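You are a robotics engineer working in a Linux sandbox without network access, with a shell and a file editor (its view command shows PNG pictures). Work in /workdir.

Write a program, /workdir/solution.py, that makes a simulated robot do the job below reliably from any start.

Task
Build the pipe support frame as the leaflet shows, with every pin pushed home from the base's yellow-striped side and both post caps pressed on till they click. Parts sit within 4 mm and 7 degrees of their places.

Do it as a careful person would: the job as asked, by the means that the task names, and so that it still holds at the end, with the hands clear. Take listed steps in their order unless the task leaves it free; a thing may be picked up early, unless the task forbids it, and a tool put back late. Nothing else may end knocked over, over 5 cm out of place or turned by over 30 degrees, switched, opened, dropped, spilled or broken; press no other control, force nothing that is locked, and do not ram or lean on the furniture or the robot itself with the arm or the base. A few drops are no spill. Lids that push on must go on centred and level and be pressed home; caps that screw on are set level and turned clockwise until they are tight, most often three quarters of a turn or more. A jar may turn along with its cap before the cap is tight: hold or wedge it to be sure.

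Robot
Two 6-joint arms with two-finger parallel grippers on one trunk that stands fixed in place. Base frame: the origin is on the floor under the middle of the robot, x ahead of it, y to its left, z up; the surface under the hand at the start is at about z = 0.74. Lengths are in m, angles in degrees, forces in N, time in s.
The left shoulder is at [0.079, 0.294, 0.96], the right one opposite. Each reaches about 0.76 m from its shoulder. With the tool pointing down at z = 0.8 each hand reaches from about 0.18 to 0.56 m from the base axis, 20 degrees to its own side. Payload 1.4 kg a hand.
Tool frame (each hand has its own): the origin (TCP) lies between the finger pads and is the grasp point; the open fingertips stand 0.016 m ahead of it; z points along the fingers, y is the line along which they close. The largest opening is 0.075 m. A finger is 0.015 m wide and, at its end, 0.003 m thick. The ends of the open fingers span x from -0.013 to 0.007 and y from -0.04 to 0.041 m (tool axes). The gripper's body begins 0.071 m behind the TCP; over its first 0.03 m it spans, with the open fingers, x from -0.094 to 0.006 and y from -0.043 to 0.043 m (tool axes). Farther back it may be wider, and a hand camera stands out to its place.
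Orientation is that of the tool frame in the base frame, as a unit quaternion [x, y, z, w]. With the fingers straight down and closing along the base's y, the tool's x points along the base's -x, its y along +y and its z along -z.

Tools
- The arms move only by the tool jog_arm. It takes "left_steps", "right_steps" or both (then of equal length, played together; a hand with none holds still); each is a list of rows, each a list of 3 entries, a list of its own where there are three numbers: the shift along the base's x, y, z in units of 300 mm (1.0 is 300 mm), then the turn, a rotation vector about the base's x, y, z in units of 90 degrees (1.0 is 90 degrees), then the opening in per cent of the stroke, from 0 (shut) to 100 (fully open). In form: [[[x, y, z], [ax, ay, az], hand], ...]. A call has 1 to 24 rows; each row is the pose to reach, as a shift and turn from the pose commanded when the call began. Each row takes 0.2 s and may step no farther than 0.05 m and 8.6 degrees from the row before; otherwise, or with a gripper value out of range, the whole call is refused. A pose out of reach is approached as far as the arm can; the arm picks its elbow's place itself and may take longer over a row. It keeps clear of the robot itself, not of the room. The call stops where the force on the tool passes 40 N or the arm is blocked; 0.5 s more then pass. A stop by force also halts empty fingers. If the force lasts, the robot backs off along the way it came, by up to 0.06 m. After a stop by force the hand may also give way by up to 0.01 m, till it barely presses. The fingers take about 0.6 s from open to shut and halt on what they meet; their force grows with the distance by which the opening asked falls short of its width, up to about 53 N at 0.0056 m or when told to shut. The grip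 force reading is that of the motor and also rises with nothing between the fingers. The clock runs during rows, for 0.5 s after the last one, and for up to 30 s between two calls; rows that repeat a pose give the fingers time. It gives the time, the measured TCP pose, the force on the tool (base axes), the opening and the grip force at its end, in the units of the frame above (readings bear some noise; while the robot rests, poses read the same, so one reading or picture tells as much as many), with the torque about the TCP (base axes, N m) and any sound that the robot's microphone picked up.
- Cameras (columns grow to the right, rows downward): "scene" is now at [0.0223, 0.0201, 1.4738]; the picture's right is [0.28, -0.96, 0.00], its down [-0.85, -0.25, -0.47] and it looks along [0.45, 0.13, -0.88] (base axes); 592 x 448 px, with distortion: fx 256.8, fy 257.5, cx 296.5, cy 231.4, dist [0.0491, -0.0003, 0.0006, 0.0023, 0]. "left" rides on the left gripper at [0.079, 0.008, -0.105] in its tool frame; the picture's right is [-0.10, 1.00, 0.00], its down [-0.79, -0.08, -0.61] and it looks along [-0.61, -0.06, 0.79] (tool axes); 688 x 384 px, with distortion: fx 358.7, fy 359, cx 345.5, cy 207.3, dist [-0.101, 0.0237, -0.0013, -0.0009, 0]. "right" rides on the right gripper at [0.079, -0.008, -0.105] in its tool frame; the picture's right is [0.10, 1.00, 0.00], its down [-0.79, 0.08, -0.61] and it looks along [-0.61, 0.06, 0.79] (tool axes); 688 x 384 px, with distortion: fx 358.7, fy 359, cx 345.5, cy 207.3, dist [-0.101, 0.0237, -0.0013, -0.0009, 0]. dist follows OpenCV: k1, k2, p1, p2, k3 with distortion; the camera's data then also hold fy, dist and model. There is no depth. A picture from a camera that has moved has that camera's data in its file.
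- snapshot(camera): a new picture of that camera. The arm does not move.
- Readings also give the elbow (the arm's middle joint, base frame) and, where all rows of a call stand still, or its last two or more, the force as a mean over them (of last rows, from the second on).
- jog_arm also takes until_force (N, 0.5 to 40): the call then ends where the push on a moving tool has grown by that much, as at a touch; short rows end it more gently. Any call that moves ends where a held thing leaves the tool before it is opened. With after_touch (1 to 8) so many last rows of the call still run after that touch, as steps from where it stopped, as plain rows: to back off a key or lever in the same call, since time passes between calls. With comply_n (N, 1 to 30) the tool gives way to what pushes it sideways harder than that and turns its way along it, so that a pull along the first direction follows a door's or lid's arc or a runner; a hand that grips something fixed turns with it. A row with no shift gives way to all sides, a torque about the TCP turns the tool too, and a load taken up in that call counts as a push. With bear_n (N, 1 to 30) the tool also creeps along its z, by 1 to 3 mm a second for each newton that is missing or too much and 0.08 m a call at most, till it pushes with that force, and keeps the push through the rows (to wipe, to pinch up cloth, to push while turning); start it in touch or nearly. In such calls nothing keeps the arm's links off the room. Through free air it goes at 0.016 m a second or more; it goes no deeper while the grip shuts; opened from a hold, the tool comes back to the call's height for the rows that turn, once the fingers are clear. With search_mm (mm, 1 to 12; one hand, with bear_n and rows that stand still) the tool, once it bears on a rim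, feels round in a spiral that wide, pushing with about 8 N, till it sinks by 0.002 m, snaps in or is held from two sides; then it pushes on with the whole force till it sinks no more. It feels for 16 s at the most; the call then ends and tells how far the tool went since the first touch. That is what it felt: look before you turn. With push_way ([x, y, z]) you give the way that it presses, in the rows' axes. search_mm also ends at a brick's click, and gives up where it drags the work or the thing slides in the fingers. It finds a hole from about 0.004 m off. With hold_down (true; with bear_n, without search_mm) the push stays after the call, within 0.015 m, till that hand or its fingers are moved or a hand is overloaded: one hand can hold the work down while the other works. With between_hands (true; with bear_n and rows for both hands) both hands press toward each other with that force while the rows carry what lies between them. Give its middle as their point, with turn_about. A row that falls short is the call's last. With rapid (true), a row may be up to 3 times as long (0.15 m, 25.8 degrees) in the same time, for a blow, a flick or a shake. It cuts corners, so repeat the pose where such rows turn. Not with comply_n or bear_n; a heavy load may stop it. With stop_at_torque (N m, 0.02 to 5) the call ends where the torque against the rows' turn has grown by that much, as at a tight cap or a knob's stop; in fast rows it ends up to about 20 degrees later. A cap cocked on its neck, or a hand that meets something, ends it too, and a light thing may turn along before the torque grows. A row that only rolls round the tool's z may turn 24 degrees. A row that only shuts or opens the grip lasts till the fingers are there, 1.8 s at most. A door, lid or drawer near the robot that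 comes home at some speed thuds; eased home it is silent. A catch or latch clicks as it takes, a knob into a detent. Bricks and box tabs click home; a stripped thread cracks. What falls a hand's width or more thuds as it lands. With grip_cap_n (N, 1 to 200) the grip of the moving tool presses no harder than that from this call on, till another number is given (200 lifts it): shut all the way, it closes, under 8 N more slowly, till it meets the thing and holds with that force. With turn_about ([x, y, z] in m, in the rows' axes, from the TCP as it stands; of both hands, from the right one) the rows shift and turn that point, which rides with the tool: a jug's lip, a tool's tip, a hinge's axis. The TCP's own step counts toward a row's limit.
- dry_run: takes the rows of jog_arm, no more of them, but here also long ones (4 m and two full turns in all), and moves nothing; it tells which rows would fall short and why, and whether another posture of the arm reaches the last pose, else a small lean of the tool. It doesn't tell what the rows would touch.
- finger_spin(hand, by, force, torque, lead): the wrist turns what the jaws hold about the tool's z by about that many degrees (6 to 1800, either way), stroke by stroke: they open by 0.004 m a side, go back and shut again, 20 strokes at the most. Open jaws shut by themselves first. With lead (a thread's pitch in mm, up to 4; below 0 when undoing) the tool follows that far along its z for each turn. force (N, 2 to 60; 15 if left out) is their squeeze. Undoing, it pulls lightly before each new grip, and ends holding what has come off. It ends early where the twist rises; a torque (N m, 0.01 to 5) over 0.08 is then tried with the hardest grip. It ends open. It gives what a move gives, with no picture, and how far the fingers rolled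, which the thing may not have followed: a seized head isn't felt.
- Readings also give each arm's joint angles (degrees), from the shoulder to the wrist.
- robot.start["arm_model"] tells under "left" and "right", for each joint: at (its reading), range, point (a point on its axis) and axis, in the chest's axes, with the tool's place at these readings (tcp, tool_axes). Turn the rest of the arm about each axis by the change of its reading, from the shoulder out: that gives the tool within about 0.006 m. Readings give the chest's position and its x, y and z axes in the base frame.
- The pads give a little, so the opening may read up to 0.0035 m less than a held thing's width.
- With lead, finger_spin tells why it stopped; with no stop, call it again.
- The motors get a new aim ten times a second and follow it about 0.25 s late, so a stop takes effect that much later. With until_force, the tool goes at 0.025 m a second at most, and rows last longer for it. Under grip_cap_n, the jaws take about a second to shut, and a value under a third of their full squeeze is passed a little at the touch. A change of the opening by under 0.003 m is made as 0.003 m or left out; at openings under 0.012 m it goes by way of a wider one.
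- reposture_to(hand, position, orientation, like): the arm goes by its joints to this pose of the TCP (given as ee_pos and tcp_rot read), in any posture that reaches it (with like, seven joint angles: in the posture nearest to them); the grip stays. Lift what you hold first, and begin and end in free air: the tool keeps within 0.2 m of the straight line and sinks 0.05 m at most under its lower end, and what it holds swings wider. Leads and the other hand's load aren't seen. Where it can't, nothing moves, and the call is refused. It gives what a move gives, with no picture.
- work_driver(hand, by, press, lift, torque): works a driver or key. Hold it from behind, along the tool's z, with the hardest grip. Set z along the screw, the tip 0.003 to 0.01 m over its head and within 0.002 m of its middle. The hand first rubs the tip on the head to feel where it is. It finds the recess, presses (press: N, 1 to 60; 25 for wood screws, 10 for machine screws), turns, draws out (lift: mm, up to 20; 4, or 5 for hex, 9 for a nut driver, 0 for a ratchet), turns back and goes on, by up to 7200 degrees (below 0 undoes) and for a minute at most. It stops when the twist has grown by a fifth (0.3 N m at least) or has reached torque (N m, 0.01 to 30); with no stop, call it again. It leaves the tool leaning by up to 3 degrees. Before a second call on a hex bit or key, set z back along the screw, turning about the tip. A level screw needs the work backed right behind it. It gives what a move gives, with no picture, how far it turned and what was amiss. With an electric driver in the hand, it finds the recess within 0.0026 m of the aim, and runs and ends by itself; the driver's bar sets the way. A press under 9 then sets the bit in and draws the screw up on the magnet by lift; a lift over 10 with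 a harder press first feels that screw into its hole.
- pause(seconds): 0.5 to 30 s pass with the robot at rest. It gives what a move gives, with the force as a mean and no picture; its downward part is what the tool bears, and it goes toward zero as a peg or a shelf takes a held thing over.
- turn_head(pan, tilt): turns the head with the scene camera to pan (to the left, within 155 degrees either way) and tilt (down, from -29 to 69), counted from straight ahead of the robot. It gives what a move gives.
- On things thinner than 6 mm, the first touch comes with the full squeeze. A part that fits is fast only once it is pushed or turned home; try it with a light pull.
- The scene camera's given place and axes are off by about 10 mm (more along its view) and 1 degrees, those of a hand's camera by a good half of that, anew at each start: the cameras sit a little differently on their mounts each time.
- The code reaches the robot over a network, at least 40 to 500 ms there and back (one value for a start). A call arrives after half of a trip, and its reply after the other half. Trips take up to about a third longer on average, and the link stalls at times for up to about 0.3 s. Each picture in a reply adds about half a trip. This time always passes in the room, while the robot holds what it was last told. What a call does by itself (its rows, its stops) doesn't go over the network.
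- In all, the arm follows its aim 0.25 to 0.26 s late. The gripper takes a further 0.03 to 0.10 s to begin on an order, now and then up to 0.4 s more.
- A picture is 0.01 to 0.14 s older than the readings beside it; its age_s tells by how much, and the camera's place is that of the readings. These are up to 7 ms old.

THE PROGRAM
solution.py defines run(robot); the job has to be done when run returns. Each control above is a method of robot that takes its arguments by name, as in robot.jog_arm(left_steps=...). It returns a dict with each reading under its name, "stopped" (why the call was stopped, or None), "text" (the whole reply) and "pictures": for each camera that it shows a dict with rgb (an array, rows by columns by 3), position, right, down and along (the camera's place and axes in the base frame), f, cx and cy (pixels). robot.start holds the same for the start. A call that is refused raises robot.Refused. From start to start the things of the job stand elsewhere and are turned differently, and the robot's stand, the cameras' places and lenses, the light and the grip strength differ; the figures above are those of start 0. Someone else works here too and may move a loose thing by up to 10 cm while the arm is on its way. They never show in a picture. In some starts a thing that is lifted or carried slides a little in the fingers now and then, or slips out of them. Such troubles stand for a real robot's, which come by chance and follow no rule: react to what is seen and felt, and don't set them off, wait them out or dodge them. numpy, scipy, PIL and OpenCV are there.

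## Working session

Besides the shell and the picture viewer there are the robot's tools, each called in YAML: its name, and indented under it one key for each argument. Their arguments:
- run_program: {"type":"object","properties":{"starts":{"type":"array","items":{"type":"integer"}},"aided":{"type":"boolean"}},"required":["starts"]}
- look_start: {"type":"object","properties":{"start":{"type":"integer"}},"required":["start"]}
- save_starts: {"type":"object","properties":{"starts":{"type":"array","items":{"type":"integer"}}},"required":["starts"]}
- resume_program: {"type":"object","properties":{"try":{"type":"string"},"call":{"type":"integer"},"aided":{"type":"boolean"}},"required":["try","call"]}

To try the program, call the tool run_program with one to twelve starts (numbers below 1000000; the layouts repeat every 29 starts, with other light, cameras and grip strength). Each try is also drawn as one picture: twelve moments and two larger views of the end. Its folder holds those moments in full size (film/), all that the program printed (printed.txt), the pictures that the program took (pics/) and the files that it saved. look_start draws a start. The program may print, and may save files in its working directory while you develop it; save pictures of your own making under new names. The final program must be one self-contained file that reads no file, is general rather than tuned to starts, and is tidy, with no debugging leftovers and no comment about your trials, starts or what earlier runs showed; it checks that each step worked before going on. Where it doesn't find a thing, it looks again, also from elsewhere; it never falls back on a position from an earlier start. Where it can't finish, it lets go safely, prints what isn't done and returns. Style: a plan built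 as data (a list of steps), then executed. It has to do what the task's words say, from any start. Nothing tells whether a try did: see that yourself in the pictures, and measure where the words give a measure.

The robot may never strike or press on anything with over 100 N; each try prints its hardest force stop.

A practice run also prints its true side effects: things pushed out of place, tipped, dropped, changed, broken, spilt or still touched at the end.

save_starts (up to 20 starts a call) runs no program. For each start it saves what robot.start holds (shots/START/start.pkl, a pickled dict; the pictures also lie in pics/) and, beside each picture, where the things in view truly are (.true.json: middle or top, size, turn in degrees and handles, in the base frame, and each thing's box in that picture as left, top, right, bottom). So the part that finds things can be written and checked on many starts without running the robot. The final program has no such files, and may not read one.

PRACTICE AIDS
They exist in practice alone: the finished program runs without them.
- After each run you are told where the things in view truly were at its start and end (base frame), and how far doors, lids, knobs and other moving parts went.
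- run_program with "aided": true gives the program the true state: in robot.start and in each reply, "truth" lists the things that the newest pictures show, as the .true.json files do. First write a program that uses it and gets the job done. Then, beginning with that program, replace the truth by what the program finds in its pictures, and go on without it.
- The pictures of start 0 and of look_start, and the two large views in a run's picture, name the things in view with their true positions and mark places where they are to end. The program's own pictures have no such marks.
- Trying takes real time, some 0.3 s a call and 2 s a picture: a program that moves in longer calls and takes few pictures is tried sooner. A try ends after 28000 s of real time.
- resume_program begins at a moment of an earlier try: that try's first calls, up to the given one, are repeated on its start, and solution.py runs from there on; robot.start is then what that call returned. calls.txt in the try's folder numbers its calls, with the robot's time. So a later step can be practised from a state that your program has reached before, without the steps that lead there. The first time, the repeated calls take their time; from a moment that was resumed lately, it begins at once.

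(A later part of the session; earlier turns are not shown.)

```bash
cd /workdir && ls && wc -l src/* && df -h . | tail -1 && cat src/70_handle.py
```

```text
pics
runs
shots
solution.py
src
start0
tools
view
   126 src/10_geom.py
   134 src/20_shape.py
   177 src/25_parts.py
   117 src/27_robot.py
   183 src/30_fit.py
    74 src/40_belief.py
    91 src/45_space.py
   287 src/50_arm.py
   266 src/55_bench.py
   186 src/60_grips.py
   223 src/62_find.py
   300 src/65_survey.py
   376 src/70_handle.py
   172 src/75_base.py
   402 src/78_build.py
    47 src/85_plan.py
  3161 total
/dev/vda        252G   20G   62G  25% /


# ---------------------------------------------------------------- taking parts up and putting them down

ON_TABLE = spread((1, 1, 0.2), (0.05, 0.05, 1))
GRIPPED = spread((1, 0.4, 1), (0.6, 1.2, 0.6))
CANTED = spread((2, 1, 2), (4, 2.4, 3))
SLID = spread((5, 0.5, 5), (1, 7, 1))
LIFTS = np.array([shift(z=z) for z in (0.02, 0.012, 0.005)])
HANDY = 0.42
LAST_STRETCH = 8 * MM
JOLTS = np.array([pose(np.array((x, y, 0)) * MM, EZ * turn * DEG) for x, y, turn in
                  ((0, 0, 0), (6, 0, 3), (-6, 0, -3), (0, 6, -3), (0, -6, 3))])
SHOVE = 0.036
SHOVE_WAYS = np.array(turns_about(EZ, 16))[:, :3, 0]
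SHOVE_GAPS = np.array([0, 4, 12, 18, 24, 30, 38]) * MM
SHOVE_TOOLS = np.array([tool_turn(yaw, lean) @ pose(-FINGERTIP)
                        for yaw in range(-150, 181, 30) for lean in (-24, -12, 0, 25, 50)])


@dataclass
class Grasp:
    """A way to take a part: the indices are those of pick_costs."""
    cost: float
    arm: Arm
    part: Thing
    cants: np.ndarray
    hold: int
    twin: int
    cant: int
    way: int


def carrying_cants(part):
    return LEVEL if part.kind == "pin" else CANTS


def drags(place):
    """Short shifts that bring a part nearer to where the hands work best, the most telling first."""
    way = np.sign(HANDY - place[0, 3])
    return np.array([shift(way * length * np.cos(turn * DEG), length * np.sin(turn * DEG))
                     for length in (0.036, 0.026, 0.016) for turn in (0, -40, 40)])


def handles(part, place):
    """The points at which a part is best shoved, by a fingertip behind them or hooked in."""
    for limits in part.shape.bulk:
        middle = apply(place, limits.mean(axis=1))
        for height in (-2 * MM, np.diff(limits).min() / 2 - 7 * MM):
            yield np.r_[middle[:2], np.clip(middle[2] + height, TABLE + 3 * MM, TABLE + 0.035)]


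class Handler:
    """Handles loose parts. While it is `tight` it makes do with less leeway round the hands."""

    def __init__(self, bench):
        self.bench, self.belief = bench, bench.belief
        self.work_area, self.tight = [], False

    def picks(self, arm, part, place, chosen, cants, but=()):
        """pick_costs for a part, were it at place and some things not there. Holds that have failed cost more."""
        obstacles = self.bench.obstacles(arm, [part, *but], [(place, part.shape.bulk)], arms=False)
        grips = GRIPS[part.kind]
        costs = pick_costs(arm, grips, place, obstacles, chosen, cants, MM if self.tight else LEEWAY)
        tools = grips.twins @ grips.holds[:, None]
        for tool in (tool for hand, tool in part.tried if hand is arm):
            costs += 2 * np.exp(-(((tools - tool) * [2, 2, 2, 40]) ** 2).sum(axis=(2, 3)))[..., None, None]
        return costs

    def choose(self, part, later=None, place=None, but=(), cants=LEVEL):
        """The cheapest grasp of a part, given what each arm's holds cost later on, or None."""
        grasps, own = [], GRIPS[part.kind].costs
        place = self.bench.place(part) if place is None else place
        for arm, costs in (later or dict.fromkeys(self.bench.arms, 0 * own)).items():
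            if np.isfinite(costs).any():
                total = self.picks(arm, part, place, np.isfinite(costs), cants, but)
                total += (costs + own)[:, None, None, None]
                grasps.append(Grasp(total.min(), arm, part, cants, *np.unravel_index(total.argmin(), total.shape)))
        return min((grasp for grasp in grasps if np.isfinite(grasp.cost)), key=lambda grasp: grasp.cost, default=None)

    def approach(self, grasp):
        """The tool's poses from the grasp outwards."""
        grips = GRIPS[grasp.part.kind]
        sweeps = pick_sweeps(self.bench.place(grasp.part), grips.holds[[grasp.hold]], grips.twins, grasp.cants)
        return sweeps[0, grasp.twin, grasp.cant, grasp.way]

    def is_upright_cap(self, part):
        return part.kind == "cap" and self.bench.place(part)[2, 2] > 0.9

    def suppose_upturned(self, cap):
        place = self.bench.place(cap) @ RESTS["cap"][1]
        self.bench.put(cap, None, place, in_axes(place, 9 * ON_TABLE))

    def feel_top(self, grasp):
        """Pinches the top of a cap, which looks much the same either way up, to make sure that it is the wide head."""
        arm, tool, opening = grasp.arm, self.approach(grasp)[0], grasp.arm.opening
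        top = apply(self.bench.place(grasp.part), CAP_HEIGHT * MM * EZ)
        arm.settle(shift(z=top[2] - 5 * MM - apply(tool, FINGER_END)[:, 2].min()) @ tool, 0.8)
        arm.set_grip(0, touching=True)
        width = arm.width
        arm.set_grip(opening, touching=True)
        if abs(width - PLUG_WIDTH) < 7.5:
            self.suppose_upturned(grasp.part)
            raise Setback("a cap stands on its head")

    def confirm(self, arm, part):
        """Measures a part that is about to be taken, and makes sure that it still lies as the grasp was planned."""
        before = self.bench.place(part)
        self.belief.loosen(part, in_axes(before, ON_TABLE))
        if not self.bench.look(arm, part, in_axes(before, NUDGED / (16 if part.kind == "pin" else 1))):
            if self.is_upright_cap(part):
                self.suppose_upturned(part)
                if self.bench.look(arm, part, in_axes(before, NUDGED / 9)):
                    raise Setback("a cap stands on its head")
            part.credit = -1
            raise Setback(f"a {part.kind} isn't where it was")
        distance, angle = gap(before, self.bench.place(part))
        if distance > 0.01 or angle > 8:
            part.tried = []
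            raise Setback(f"a {part.kind} has moved")

    def close_on(self, grasp):
        """Shuts the fingers on a part; gives by what step the pads are off their aim."""
        arm, part, grips = grasp.arm, grasp.part, GRIPS[grasp.part.kind]
        self.bench.other(arm).park()
        part.tried.append((arm, grips.twins[grasp.twin] @ grips.holds[grasp.hold]))
        roomy = arm.room(self.bench.obstacles(arm), arm.solve(self.approach(grasp)[3:]), STROKE)[0] > 8 * MM
        arm.reopen(STROKE if roomy else grips.widths[grasp.hold] + PLAY)
        arm.travel(self.approach(grasp)[3])
        self.confirm(arm, part)
        arm.opening = grips.widths[grasp.hold] + PLAY
        arm.glide(self.approach(grasp)[3])
        arm.glide(self.approach(grasp)[2])
        if self.bench.measure(self.bench.snap(arm), part) is False:
            self.confirm(arm, part)
        arm.glide(self.approach(grasp)[1], 4)
        if self.is_upright_cap(part):
            self.feel_top(grasp)
        arm.settle(self.approach(grasp)[0], 0.8)
        off = step_between(self.approach(grasp)[0] @ pose(PAD), arm.tool @ pose(PAD))
        if np.linalg.norm(off[:3]) > 4 * MM:
            self.bench.bumped([arm])
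            raise Setback(f"something keeps the fingers off a {part.kind}")
        arm.set_grip(0, touching=True)
        return off

    def take(self, grasp):
        """Grips a part and lifts it."""
        arm, part, grips = grasp.arm, grasp.part, GRIPS[grasp.part.kind]
        off = self.close_on(grasp)
        if abs(arm.width - grips.widths[grasp.hold]) > 5:
            raise Setback(f"the {part.kind} isn't between the fingers")
        hold = nudge(grips.holds[grasp.hold] @ pose(PAD), off * [1, 0, 1, 0, 1, 0]) @ pose(-PAD)
        self.lift(arm, part, hold, CANTED if grasp.cant else GRIPPED)
        part.tried.pop()

    def pluck(self, grasp):
        """Takes up a part by feel alone, with the fingers wide open."""
        arm = grasp.arm
        self.bench.other(arm).park()
        arm.reopen(STROKE)
        arm.travel(self.approach(grasp)[3])
        arm.glide(self.approach(grasp)[0], 4)
        arm.set_grip(0, touching=True)
        self.lift(arm, grasp.part, GRIPS[grasp.part.kind].holds[grasp.hold], SLID)

    def lift(self, arm, part, hold, doubt):
        self.bench.put(part, arm, inverse(hold), spread(0, 0))
        self.loosen_load(arm, doubt)
        for lifted in LIFTS @ arm.tool:
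            if joint_slack(arm.solve(lifted)) > 1:
                arm.glide(lifted, 5)
                break
        arm.withdraw()
        self.check_load(arm, [self.bench.snap(arm)])

    def about_pads(self, arm, cov):
        """A covariance of the load's pose in the fingers, given in tool axes about the pads, in the load's axes."""
        to_load = adjoint(inverse(self.belief.means[arm.load]) @ pose(PAD))
        return to_load @ cov @ to_load.T

    def loosen_load(self, arm, cov):
        self.belief.loosen(arm.load, self.about_pads(arm, cov))

    def check_load(self, arm, pictures):
        """Measures how the load sits in the fingers, where it may have slid; gives whether it sits as it did."""
        if arm.width < 8:
            raise Setback(f"the {arm.load.kind} has slipped out")
        self.loosen_load(arm, SLID / 400)
        slid = self.bench.follow(pictures, arm.load, self.about_pads(arm, SLID))
        return any([self.bench.measure(picture, arm.load) for picture in pictures]) and not slid

    def elbow_room(self, part, places, avoid=()):
        """How far a part at some places would be from other things and boxes, the stand and the table's edges."""
        others = self.bench.bodies(thing for thing in self.bench.things if thing is not part)
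        obstacles = Obstacles([(shift(0.03, 0, -0.05), ROOM[:1]), *self.bench.keep_out, *others, *avoid])
        corners = np.vstack([list(itertools.product(*limits)) for limits in part.shape.bulk])
        flat = places.reshape(-1, 4, 4)
        room = self.bench.table_room(apply(flat, corners)).min(axis=1) + 0.01
        room[room > 0] = np.minimum(room[room > 0], obstacles.room([(flat[room > 0], part.shape.skin, 0)]))
        return room.reshape(places.shape[:-2])

    def spots(self, part, rest, avoid):
        """Free places for a part to rest in, by spot and turn; the spots nearest to it come first."""
        here = self.bench.place(part)[:3, 3]
        grid = np.array([(x, y, TABLE) for x in np.arange(0.21, 0.64, 0.02) for y in np.arange(-0.6, 0.6, 0.02)])
        grid = grid[np.argsort(np.linalg.norm(grid - here, axis=1))]
        places = shifts(grid)[:, None] @ np.array(turns_about(EZ, 8)) @ rest
        found, free = [], self.elbow_room(part, places, avoid) > 0.022
        for i in np.flatnonzero(free.any(axis=1)):
            if all(np.linalg.norm(grid[i] - grid[j]) > 0.055 or (free[i] & ~free[j]).any() for j in found):
                found.append(i)
        return [places[i][free[i]] for i in found]

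    def set_down(self, arm, place):
        """Puts the load down on the table."""
        part = arm.load
        arm.travel(shift(z=HOVER + LAST_STRETCH) @ place @ inverse(self.belief.means[part]))
        self.check_load(arm, [self.bench.snap(arm)])
        goal = place @ inverse(self.belief.means[part])
        arm.glide(shift(z=LAST_STRETCH) @ goal)
        arm.probe(goal, -EZ, np.arange(4, -16, -2.5) * MM, [PAD])
        arm.set_grip(arm.width + 12)
        self.bench.put(part, None, place, in_axes(place, 4 * ON_TABLE))
        arm.withdraw()
        arm.reopen(STROKE)
        self.bench.look(arm, part, in_axes(place, NUDGED / 9))

    def move(self, part, rests, suits=None, avoid=()):
        """Moves a part to the nearest free place that suits(place); gives whether there is one that a hand can do."""
        grips, here, cants = GRIPS[part.kind], self.bench.place(part), carrying_cants(part)
        picks = {arm: self.picks(arm, part, here, grips.every, cants).min(axis=(1, 2, 3)) + grips.costs
                 for arm in self.bench.arms}
        arms = sorted((arm for arm in picks if np.isfinite(picks[arm].min())), key=lambda arm: picks[arm].min())
        for rest, more, arm in itertools.product(rests, (self.work_area, []), arms):
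            obstacles = self.bench.obstacles(arm, [part], arms=False)
            for places in self.spots(part, rest, [*avoid, *more])[:40]:
                later = put_costs(arm, grips, places, -EZ, LAST_STRETCH, obstacles, picks[arm] < picks[arm].min() + 5)
                totals = (later + picks[arm][:, None]).min(axis=0)
                for i in np.argsort(totals):
                    if np.isfinite(totals[i]) and (suits is None or suits(places[i])):
                        self.take(self.choose(part, {arm: later[:, i]}, cants=cants))
                        self.set_down(arm, places[i])
                        return True
        return False

    def drag_out(self, part):
        """Drags a part out of a spot where the jaws can't close squarely on it; gives whether a hand can."""
        grasp = self.choose(part, cants=AWKWARD)
        if not grasp:
            return False
        arm, tools, opening = grasp.arm, self.approach(grasp), GRIPS[part.kind].widths[grasp.hold] + PLAY
        pads, steps = pose(apply(tools[0], PAD)), drags(self.bench.place(part))
        moves = steps @ pads @ spin(EZ, AWKWARD[grasp.cant, 1]) @ inverse(pads)
        obstacles = self.bench.obstacles(arm, [part], arms=False)
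        free = obstacles.room([(shift(z=0.008) @ moves @ self.bench.place(part), part.shape.skin, 0)]) > 0.007
        free &= np.isfinite(arm.rate(steps[:, None] @ tools, obstacles, opening))
        if free.any():
            self.close_on(grasp)
            arm.glide(steps[free][0] @ arm.tool, 4, touching=True)
            arm.set_grip(opening)
            place = moves[free][0] @ self.bench.place(part)
            self.bench.put(part, None, place, in_axes(place, 9 * ON_TABLE))
            arm.withdraw()
            self.bench.look(arm, part, in_axes(place, NUDGED / 9))
        return free.any()

    def free(self, part):
        """Makes a part that no hand can take free to be taken; gives whether there was anything to do."""
        others = [other for other in self.bench.things if other.loose and other is not part]
        place = self.bench.place(part)
        if self.choose(part, cants=carrying_cants(part)):
            return False
        grasp, room = self.choose(part, but=others, cants=carrying_cants(part)), []
        if not grasp:
            if self.drag_out(part):
                return True
            grasp, room = self.choose(part, but=others, cants=AWKWARD), [(drags(place)[0] @ place, part.shape.bulk)]
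        room = room + grasp.arm.swept(self.approach(grasp)) if grasp else []
        in_the_way = [other for other in self.bench.loose_in(room) if other is not part]
        in_the_way.sort(key=lambda other: gap(self.bench.place(other), place)[0])
        return any(self.move(other, RESTS[other.kind][:2], avoid=room) for other in in_the_way)

    def shoves(self, part):
        """The ways to shove a part towards more room: each one's cost, its arm, and its poses from the end back."""
        place = self.bench.place(part)
        ahead = shifts(SHOVE * SHOVE_WAYS[:, None] * np.array([0, 0.5, 1, 2])[:, None]) @ place
        rooms = self.elbow_room(part, ahead)
        merits = (rooms - 0.3 * np.abs(ahead[..., 0, 3] - HANDY)) @ [-3, 1, 1, 1]
        good = (merits > 5 * MM) & (rooms[:, 1:3].min(axis=1) > min(rooms[0, 0], 0) - 2 * MM)
        walls = np.array([np.sort(solid.corners, axis=0)[[0, -1]].T for solid in part.shape.solids])
        for (way, merit), arm in itertools.product(zip(SHOVE_WAYS[good], merits[good]), self.bench.arms):
            others, with_part = (self.bench.obstacles(arm, [part], more, arms=False) for more in ([], [(place, walls)]))
            for point, behind in itertools.product(handles(part, place), SHOVE_GAPS):
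                tools = pose(point - behind * way) @ SHOVE_TOOLS
                runs = ways_out(tools, 0.04)[:, 2]
                strokes = shifts(way * np.linspace(max(behind, 0.022) + SHOVE / 2, 0.01, 3)[:, None]) @ tools[:, None]
                costs = arm.rate(runs, with_part, 0, MM)
                if np.isfinite(costs.min()):
                    costs += arm.rate(strokes, others, 0, MM) + 50 * (behind + point[2] - merit)
                    best = costs.argmin()
                    if np.isfinite(costs[best]):
                        yield costs[best], arm, strokes[best, 0], *runs[best, ::3]

    def shove_out(self, parts):
        """Shoves one of some parts out of a spot where no hand can take it. They all need another look then."""
        for part in parts:
            part.distrust()
        for part in parts:
            shoves = [] if self.choose(part) else self.shoves(part)
            if best := min(shoves, key=lambda shove: shove[0], default=None):
                _, arm, end, start, hover = best
                self.bench.other(arm).park()
                arm.reopen(0)
                arm.travel(hover)
                arm.retreat = hover
                arm.glide(start, 4)
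                arm.glide(end, 4, touching=True)
                self.bench.put(part, None, pose(SHOVE * unit((end - start)[:3, 3])) @ self.bench.place(part), NUDGED)
                arm.retreat = end @ inverse(start) @ hover
                return

    def clear(self, bodies, but=()):
        """Moves the loose parts, but for some, out of some boxes."""
        for _ in range(12):
            in_the_way = [part for part in self.bench.loose_in(bodies) if part not in but]
            if not in_the_way:
                return
            in_the_way.sort(key=lambda part: -np.ptp(part.shape.skin, axis=0).max())
            if not any(self.move(part, RESTS[part.kind][:2], avoid=bodies) for part in in_the_way):
                if not any(self.free(part) for part in in_the_way):
                    break
        self.shove_out(in_the_way)
        raise Setback(f"a {in_the_way[0].kind} can't be moved out of the way")

    def suits(self, part, later, place):
        """Whether a part that is put down at about place can be taken with a hold that will do later on."""
        middle = pose(place[:3, 3])
        return all(self.choose(part, later, jolted) for jolted in middle @ JOLTS @ inverse(middle) @ place)

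    def righter_rests(self, part):
        """The ways to rest that are more upright than the way a part lies."""
        return [rest for rest in RESTS[part.kind] if rest[2, 2] > self.bench.place(part)[2, 2] + 0.5]

    def ready_to_right(self, part):
        """Moves a part to where a hand can take it so as to lay it more upright; gives whether it has."""
        grips = GRIPS[part.kind]
        places = [place for rest in self.righter_rests(part) for turned in self.spots(part, rest, [])[:40:6]
                  for place in turned]
        if not places:
            return False
        later = {arm: put_costs(arm, grips, np.array(places), -EZ, LAST_STRETCH,
                                self.bench.obstacles(arm, [part], arms=False), grips.every).min(axis=1)
                 for arm in self.bench.arms}
        return self.move(part, RESTS[part.kind], partial(self.suits, part, later))

    def lay_anew(self, parts, later):
        """Makes a step to lay one of some parts so that a hold suits both there and later on; gives whether it has."""
        if not any(np.isfinite(costs).any() for costs in later.values()):
            return False
        remedies = (lambda part: self.move(part, RESTS[part.kind], partial(self.suits, part, later)),
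                    lambda part: self.move(part, self.righter_rests(part)), self.ready_to_right, self.free)
        return any(remedy(part) for remedy in remedies for part in parts)

    def unload(self, arm):
        """Puts down what the hand holds, in any way that it can rest, or else tilted as it is."""
        part, hold = arm.load, inverse(self.belief.means[arm.load])
        obstacles, tilted = self.bench.obstacles(arm), pose(turn=self.bench.place(part)[:3, :3])
        rests = [*RESTS[part.kind], shift(z=-apply(tilted, part.shape.skin)[:, 2].min()) @ tilted]
        for rest, avoid, least in itertools.product(rests, (self.work_area, []), (LEEWAY, 0)):
            for places in self.spots(part, rest, avoid):
                places = (places[:, None] @ GRIPS[part.kind].twins).reshape(-1, 4, 4)
                costs = arm.rate(put_sweeps(places, -EZ, LAST_STRETCH, hold[None])[0], obstacles, arm.width + 10, least)
                if np.isfinite(costs.min()):
                    return self.set_down(arm, places[costs.argmin()])
        raise Setback(f"no place to put the {part.kind} down")
```

```bash
cd /workdir && cat src/78_build.py src/85_plan.py
```

```text
# ---------------------------------------------------------------- building the frame

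@dataclass
class Fitting:
    """How a kind of part goes into its place. Lengths are in mm."""
    noses: list         # the points that go in first
    sure: float         # the doubt about them that will do for a try
    pitch: float        # between the spots that are tried when they miss
    enough: float       # how far short of home the part may be let go
    home: float         # how far short of home it may seem to be
    seated: np.ndarray  # how it may lie in its place
    forces: tuple       # the presses (N) that are tried in turn to bring it home


FITTINGS = {
    "post": Fitting([(0, 0, 0)], 1.3, 4, 20, 2.5, spread((0.7, 0.7, 2), (0.8, 0.8, 1.5)), (4, 8)),
    "pin": Fitting([(PIN_TIP, 0, 0)], 0.8, 3, 12, 1.5, spread((3, 0.7, 0.7), (0.1, 1.5, 1.5)), (4, 8, 12)),
    "bar": Fitting([(-POST_X, 0, 0), (POST_X, 0, 0)], 0.5, 1.5, 14, 2, spread((1, 1, 2), (2, 0.7, 0.5)), (4, 8)),
    "cradle": Fitting([(0, 0, 0)], 0.8, 3, 6, 2, spread((1.5, 1, 2), (2, 1, 2)), (4, 8)),
    "cap": Fitting([(0, 0, 0)], 0.6, 1.8, 5.5, 3, spread((1, 1, 2), (2, 2, 2)), (30, 34, 36)),
}
PERCHED = "cradle", "cap"
ASKEW = 7, 2.8, 6
SHOVED = spread((1.5, 1.5, 0.01), (0.01, 0.01, 0.7))
ROCKED = spread((0.2, 0.2, 0.01), (0.3, 0.3, 0.3))
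SITES = [(x, y, skew) for x in (0.445, 0.46, 0.43)
         for y, skew in ((0.03, 8), (0, 8), (0.045, 0), (-0.03, 8), (0.02, 18))]
EASY = 20
AROUND = [radius * np.array([np.cos(a * DEG), np.sin(a * DEG)])
          for radius, first in ((1, 0), (1.75, 30)) for a in first + np.array([0, 180, 60, 240, 120, 300])]


class Builder(Handler):
    def __init__(self, bench, slots):
        super().__init__(bench)
        self.slots = slots

    @property
    def base(self):
        return self.bench.of_kind("base")[0]

    def goal(self, slot):
        """Where the slot truly is, going by the parts that lead to it."""
        place = slot.place
        leaders = [self.belief.means[leader.part] for leader in slot.led_by]
        if len(leaders) == 1:
            place = leaders[0] @ inverse(slot.led_by[0].place) @ place
        elif leaders:
            left, right = (apply(leader, POST_LENGTH * MM * EZ) for leader in leaders)
            turn = np.arctan2(*(right - left)[1::-1])
            place = pose((*(left + right)[:2] / 2, place[2, 3]), EZ * turn)
        return self.bench.place(self.base) @ place

    def way(self, slot):
        return self.bench.place(self.base)[:3, :3] @ slot.way

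    def leaders(self, slot):
        return [leader.part for leader in slot.led_by] or [self.base]

    def around(self, slot):
        return [self.base, *(leader.part for leader in slot.led_by)]

    # ------------------------------------------------------------ getting ready

    def ease(self, place):
        """What the hardest places would cost the hands with the base standing at place; inf if one is out of reach."""
        loose = [thing for thing in self.bench.things if thing.loose]
        arms, standing, total = self.bench.arms, [(place, self.base.shape.bulk)], 0
        if self.bench.gap_to_fixtures(self.base, place) < 0.01:
            return np.inf
        for slot in self.slots:
            goal, way, grips = place @ slot.place, place[:3, :3] @ slot.way, GRIPS[slot.kind]
            if slot.kind != "cap" and np.isfinite(total):
                obstacles = self.bench.obstacles(but=[self.base, *loose], more=standing)
                total += min((put_costs(arm, grips, goal @ grips.twins, way, slot.travel, obstacles, grips.costs < 1.8)
                              + grips.costs[:, None]).min() for arm in arms)
            if slot.kind == "pin" and np.isfinite(total):
                pushes = PUSHES["pin"]
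                goals = goal @ pushes.twins
                costs = (put_costs(arm, pushes, goals, way, 0.02, obstacles, pushes.every) for arm in arms)
                total += 0 if any(np.isfinite(cost).any() for cost in costs) else np.inf
            standing.append((goal, SHAPES[slot.kind].bulk))
        return total

    def choose_site(self):
        """The pose (x, y, yaw) in which the frame is best built: the base's own, if that will do."""
        place = self.bench.place(self.base)
        here = np.array([*place[:2, 3], heading(place)])
        if abs(wrap(here[2] + 90)) < 30 and self.ease(place) < EASY:
            return here
        middle = np.mean([self.bench.place(rack)[1, 3] for rack in self.bench.of_kind("rack")])
        side, rated = np.sign(middle), []
        for x, y, skew in SITES:
            site = np.array([x, middle + side * y, -90 - side * skew])
            rated.append((self.ease(flat_pose(*site)), site))
            if rated[-1][0] < EASY:
                break
        cost, site = min(rated, key=lambda pair: pair[0])
        if np.isinf(cost):
            raise Setback("there is no room to build")
        return site

    def set_up_base(self):
        """Brings the base's striped side round to the robot, with free room about it."""
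        if any(slot.part for slot in self.slots):
            return
        site = self.choose_site()
        mover, self.work_area = Mover(self.bench, self.base), [(flat_pose(*site), WORK_AREA)]
        if not mover.stands_at(site):
            hauls = mover.plan(site)
            self.clear(mover.swept(hauls))
            for haul in hauls:
                mover.haul(haul)
        if not mover.stands_at(site):
            raise Setback("the base hasn't reached its place")

    # ------------------------------------------------------------ bringing a part

    def costs_at(self, slot, but):
        """What each arm's holds cost if they are to bring a part into the slot, by hold and twin."""
        grips, least = GRIPS[slot.kind], 0 if self.tight else LEEWAY
        return {arm: put_costs(arm, grips, self.goal(slot) @ grips.twins, self.way(slot), slot.travel,
                               self.bench.obstacles(arm, but, arms=False), grips.every, least)
                for arm in self.bench.arms}

    def best_grasp(self, slot, parts, costs, but=()):
        later = {arm: cost.min(axis=1) for arm, cost in costs.items()}
        grasps = filter(None, (self.choose(part, later, but=but) for part in parts))
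        return min(grasps, key=lambda g: g.cost + 3 * gap(self.bench.place(g.part), self.goal(slot))[0], default=None)

    def room_for(self, slot, arm, hold, costs):
        """The boxes that the hand and its load pass through at the slot."""
        grips = GRIPS[slot.kind]
        goal = self.goal(slot) @ grips.twins[costs[arm][hold].argmin()]
        tools = put_sweeps(goal[None], self.way(slot), slot.travel, grips.holds[[hold]])[0, 0]
        return arm.swept(tools) + [(tool @ inverse(grips.holds[hold]), SHAPES[slot.kind].bulk) for tool in tools]

    def fetch(self, slot):
        """Takes up a part for the slot, making room or laying it anew if need be; gives the arm that holds it."""
        self.tight = False
        for _ in range(6):
            parts = [part for part in self.bench.of_kind(slot.kind) if part.loose]
            if not parts:
                raise Setback(f"no {slot.kind} is to be seen")
            costs = self.costs_at(slot, parts)
            if grasp := self.best_grasp(slot, parts, costs):
                self.take(grasp)
                return grasp.arm
            others = [part for part in self.bench.things if part.loose and part.kind != slot.kind]
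            ideal = self.costs_at(slot, parts + others)
            if grasp := self.best_grasp(slot, parts, ideal, others):
                room = self.room_for(slot, grasp.arm, grasp.hold, ideal) + grasp.arm.swept(self.approach(grasp))
                self.clear(room, parts)
            elif not self.lay_anew(parts, {arm: cost.min(axis=1) for arm, cost in ideal.items()}):
                if self.tight:
                    self.shove_out(parts)
                    break
                self.tight = True
        raise Setback(f"no {slot.kind} can be taken")

    def tool_for(self, arm, slot, twin, short):
        """The tool's pose with its load short of home by so many m."""
        return pose(-self.way(slot) * short) @ self.goal(slot) @ twin @ inverse(self.belief.means[arm.load])

    def best_twin(self, arm, slot):
        twins, hold = GRIPS[slot.kind].twins, inverse(self.belief.means[arm.load])
        sweeps = put_sweeps(self.goal(slot) @ twins, self.way(slot), slot.travel, hold[None])[0]
        cost = arm.rate(sweeps, self.bench.obstacles(arm, arms=False), arm.width + 8, least=0)
        if np.isinf(cost.min()):
            raise Setback(f"the {slot.kind} sits badly in the fingers")
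        return twins[(cost + 0.3 * np.abs(sweeps[:, 0, 2, 1])).argmin()]

    # ------------------------------------------------------------ putting it in

    def misfits(self, arm, slot):
        """For each nose of the load, the guess of how it stands to the nearest part that it is to meet."""
        found = []
        for nose in FITTINGS[slot.kind].noses:
            here = self.bench.guess(arm.load) @ pose(np.array(nose) * MM)
            leader = min(self.leaders(slot), key=lambda part: gap(self.bench.place(part), here.mean)[0])
            there = self.bench.guess(leader)
            found.append((there @ (inverse(there.mean) @ here.mean)).inverse() @ here)
        return found

    def doubts_at_mouth(self, arm, slot):
        across = np.eye(6)
        along = self.bench.place(arm.load)[:3, :3].T @ self.way(slot)
        across[:3, :3] -= 0.7 * np.outer(along, along)
        return [size_of(across @ self.belief.doubt(guess) @ across.T) for guess in self.misfits(arm, slot)]

    def watch(self, eyes, arm, slot):
        """Looks at the load and the frame; gives whether the load sits as it did, and what was seen of the frame."""
        pictures = [self.bench.snap(eye) for eye in eyes]
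        for _ in range(2):
            seen = {self.bench.measure(picture, thing) for picture in pictures for thing in self.around(slot)}
            if False not in seen:
                break
            self.belief.loosen(self.base, 4 * SHOVED)
        return self.check_load(arm, pictures), seen

    def line_up(self, arm, slot, twin, wary):
        """Holds the load just before the slot's mouth, with the other hand's camera helping where need be.

        After a miss, that camera has the last word if it alone shows both the load and the frame.
        """
        helper, fitting = self.bench.other(arm), FITTINGS[slot.kind]
        steady_before, seen_before = self.watch([arm], arm, slot)
        arm.settle(self.tool_for(arm, slot, twin, slot.travel + 9 * MM), 1.5)
        steady, seen = self.watch([arm], arm, slot)
        steady, seen, eyes = steady and steady_before and not wary, seen | seen_before, [helper, arm]
        if wary and True not in seen:
            self.loosen_load(arm, GRIPPED)
            eyes = [helper]
        for _ in range(2):
            doubts = self.doubts_at_mouth(arm, slot)
            if max(doubts) < fitting.sure * MM and steady and True in seen:
                break
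            point = apply(self.bench.place(arm.load), np.array(fitting.noses[np.argmax(doubts)]) * MM)
            later = arm.bodies(arm.solve(self.tool_for(arm, slot, twin, 0)))
            view = self.bench.best_view(helper, point, [arm.load, *self.leaders(slot)], self.misfits(arm, slot), later)
            if view is None:
                break
            helper.reopen(STROKE)
            helper.travel(view)
            steady, more = self.watch(eyes, arm, slot)
            seen |= more
        if False in seen and True not in seen:
            self.base.credit = 0
            raise Setback("the frame isn't where it was")

    def feed(self, arm, slot):
        """Slides the load in, and tries a little aside or aslant where it is held up; gives how far short it stays.

        A load that has jammed and doesn't come back out is left where it is, to be pressed home.
        """
        fitting, way = FITTINGS[slot.kind], self.way(slot)
        twin = self.best_twin(arm, slot)
        arm.travel(self.tool_for(arm, slot, twin, slot.travel + HOVER))
        across = np.linalg.svd(way[None])[2][1:]
        mouth = slot.travel - np.arange(-0.5, 10, 2.5) * MM
        marks = np.r_[mouth[mouth > 0], beads(max(mouth[-1], 0), 0, 0.007)[1:], -np.arange(2, 8, 2) * MM]
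        asides, slants, aside, slant = itertools.cycle(AROUND), itertools.cycle(AROUND), np.zeros(2), np.zeros(2)
        for attempt in range(len(AROUND) + 2):
            self.line_up(arm, slot, twin, attempt > 0)
            noses = apply(self.belief.means[arm.load], np.array(fitting.noses) * MM)
            pivot = pose(apply(self.tool_for(arm, slot, twin, slot.travel), noses.mean(axis=0)))
            change = pivot @ pose(aside @ across * fitting.pitch * MM, slant @ across * 2.5 * DEG) @ inverse(pivot)
            goal, along = change @ self.tool_for(arm, slot, twin, 0), change[:3, :3] @ way
            arm.run_up(goal, along, slot.travel + 2.5 * MM)
            arm.retreat = pose(-along * (slot.travel + HOVER)) @ goal
            short = arm.probe(goal, along, marks, noses)
            if short < fitting.enough * MM:
                return short
            at_mouth = short > slot.travel - 0.014
            try:
                arm.back_out()
            except Setback:
                if at_mouth:
                    raise
                return arm.short_of(goal, along, noses)
            self.loosen_load(arm, GRIPPED)
            for leader in slot.led_by:
                self.belief.loosen(leader.part, ROCKED)
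            if attempt and at_mouth:
                aside = next(asides)
            elif attempt:
                slant = next(slants)
        raise Setback(f"the {slot.kind} doesn't go in")

    def seat(self, slot, short):
        """Takes the slot's part to sit so far short of home, unless it has sunk, and the base to have been jarred."""
        place, short = inverse(self.bench.place(self.base)) @ self.goal(slot), max(short, 0)
        sunk = -slot.way[2] * short / 2
        doubt = FITTINGS[slot.kind].seated + spread((0, 0, sunk / MM), 0)
        self.bench.put(slot.part, self.base, pose(slot.way * (sunk - short)) @ place, doubt)
        self.belief.loosen(self.base, SHOVED)

    def mount(self, slot):
        """Fills a slot and makes sure that the part is home."""
        if not slot.part:
            arm = self.fetch(slot)
            self.bench.clicked = False
            short = self.feed(arm, slot)
            self.bench.other(arm).park()
            arm.set_grip(arm.width + 9)
            slot.part, arm.retreat = arm.load, None
            self.seat(slot, short)
            arm.withdraw()
        self.secure(slot)

    # ------------------------------------------------------------ making sure

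    def inspect(self, slot, views):
        """Gives how far the part in a slot is short of home, aside (both in mm) and turned (degrees); None if unseen.

        It is looked at from elsewhere than some views, to which the new ones are added.
        """
        part, around = slot.part, self.around(slot)
        point = self.bench.place(part)[:3, 3] + (0.12 * EZ if slot.kind == "post" else 0)
        near, far = sorted(self.bench.arms, key=lambda arm: np.linalg.norm(arm.tool[:3, 3] - point))
        for arm in (near, near, far):
            self.bench.other(arm).park()
            view = self.bench.best_view(arm, point, [part, *around], [self.belief[part]], unlike=views)
            if view is not None:
                views.append(view)
                arm.reopen(STROKE)
                arm.travel(view)
                if self.bench.look(arm, part, 6 * FITTINGS[slot.kind].seated, around):
                    off = step_between(self.goal(slot), self.bench.place(part))
                    way = slot.place[:3, :3].T @ slot.way
                    aside = np.linalg.norm(np.cross(off[:3], way))
                    return -off[:3] @ way / MM, aside / MM, np.linalg.norm(off[3:]) / DEG
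        return None

    def examine(self, slot):
        """Inspects a part; gives how far it is short of home and turned. Two bad findings out of three give it up."""
        views, good, bad, expected = [], [], 0, self.belief.means[slot.part]
        doubt = np.maximum(FITTINGS[slot.kind].seated, np.diag(np.diag(self.belief.doubt(self.belief[slot.part]))))
        while bad < 2:
            found = self.inspect(slot, views) or ((0, 0, 0) if self.clicked(slot) else None)
            if found and (slot.kind not in PERCHED or self.clicked(slot) or all(np.less(found, ASKEW))):
                good.append(found)
                if len(good) > bad:
                    return np.mean(good, axis=0)[::2]
            else:
                bad += 1
            self.bench.put(slot.part, self.base, expected, doubt)
        self.vacate(slot)
        raise Setback(f"the {slot.name} doesn't sit in its place")

    def clicked(self, slot):
        return slot.kind == "cap" and self.bench.clicked

    def press(self, slot, force):
        """Pushes a part towards home with the fingertips, no harder than force."""
        part, pushes, way = slot.part, PUSHES[slot.kind], self.way(slot)
        place = self.bench.place(part)
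        short = max((self.goal(slot) - place)[:3, 3] @ way, 0)
        homes = pose(way * short) @ place @ pushes.twins
        options = []
        for arm in self.bench.arms:
            obstacles = self.bench.obstacles(arm, [part], arms=False)
            costs = put_costs(arm, pushes, homes, way, short + 5 * MM, obstacles, pushes.every)
            costs += pushes.costs[:, None] + np.linalg.norm(arm.tool[:3, 3] - place[:3, 3])
            options.append((costs.min(), arm, *np.unravel_index(costs.argmin(), costs.shape)))
        cost, arm, hold, twin = min(options, key=lambda option: option[0])
        if np.isinf(cost):
            raise Setback(f"no finger reaches the {slot.name}")
        goal = homes[twin] @ pushes.holds[hold]
        self.bench.other(arm).park()
        arm.reopen(pushes.widths[hold])
        arm.travel(pose(-way * (short + 5 * MM + HOVER)) @ goal)
        arm.retreat = arm.tool
        arm.run_up(goal, way, short + 5 * MM)
        short = arm.probe(goal, way, np.arange(short + 2 * MM, -0.012, -2.5 * MM), [FINGERTIP])
        touch = pose(-way * short) @ goal
        for push in np.arange(4, 1.8 * force, 4):
            felt = arm.push(arm.lean(touch, apply(touch, FINGERTIP), push * way), way)
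            if self.bench.clicked or min(push, felt) >= force or gap(arm.tool, touch)[0] > (4 + 0.35 * push) * MM:
                break
        arm.swing(arm.solve(touch), touching=True, rows=3)
        arm.back_out()
        self.seat(slot, short)

    def vacate(self, slot):
        """Gives up the part in a slot. One that may still be perched there is felt for and taken off."""
        part, slot.part = slot.part, None
        self.bench.put(part, None, shift(z=5 * MM) @ self.goal(slot), spread(0, 0))
        grasp = slot.kind in PERCHED and self.choose(part)
        if grasp:
            self.pluck(grasp)
        else:
            self.bench.lose(part)

    def secure(self, slot):
        """Inspects a part and presses it till it is home."""
        fitting = FITTINGS[slot.kind]
        for force in (*fitting.forces, None):
            short, turned = self.examine(slot)
            if short < (fitting.home if force else 3) and turned < 6 and (self.clicked(slot) or slot.kind != "cap"):
                return
            if force:
                self.press(slot, force)
        raise Setback(f"the {slot.name} isn't home")

    def let_go(self):
        """Frees both hands, puts down what they hold, and parks them."""
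        for arm in self.bench.arms:
            if arm.load and arm.width < 8:
                self.bench.lose(arm.load)
            if not arm.load and arm.opening < arm.width:
                arm.set_grip(arm.width + 12)
            if arm.retreat is not None:
                arm.back_out()
        for arm in sorted(self.bench.arms, key=lambda arm: bool(arm.load)):
            if arm.load:
                self.unload(arm)
            if not arm.parked and arm.room(self.bench.obstacles(arm), arm.joints)[0] < 0.025:
                arm.withdraw()
            arm.park()


# ---------------------------------------------------------------- the plan

@dataclass
class Step:
    name: str
    action: object
    recovery: tuple     # what is done before each new try
    tries: int = 8


def make_plan(builder, surveyor):
    afresh = builder.let_go, surveyor.look_round
    return [Step("find the parts", surveyor.first_look, ()),
            Step("calibrate the arms", surveyor.calibrate, (builder.let_go, surveyor.first_look)),
            Step("look at each part from close by", surveyor.look_closer, afresh),
            Step("set the base up with its striped side to the robot", builder.set_up_base, afresh),
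            *(Step(f"fit the {slot.name}", partial(builder.mount, slot), (*afresh, builder.set_up_base))
              for slot in builder.slots),
            *(Step(f"check the {slot.name}", partial(builder.mount, slot), afresh)
              for kind in ("pin", "cradle") for slot in builder.slots if slot.kind == kind),
            Step("clear the hands", builder.let_go, ())]


def attempt(step, setbacks):
    """Carries a step out, starting afresh after each setback; gives whether it is done."""
    for count in range(step.tries):
        try:
            for action in (*(step.recovery if count else ()), step.action):
                action()
            return True
        except setbacks as why:
            print(f"{step.name}: {why}")
    return False


def run(robot):
    bench = Bench(robot)
    plan = make_plan(Builder(bench, leaflet_slots()), Surveyor(bench))
    setbacks = Setback, robot.Refused, np.linalg.LinAlgError
    for index, step in enumerate(plan):
        if not attempt(step, setbacks):
            attempt(plan[-1], setbacks)
            print("Not done: " + "; ".join(step.name for step in plan[index:]))
            return
    print("The frame is built.")
```

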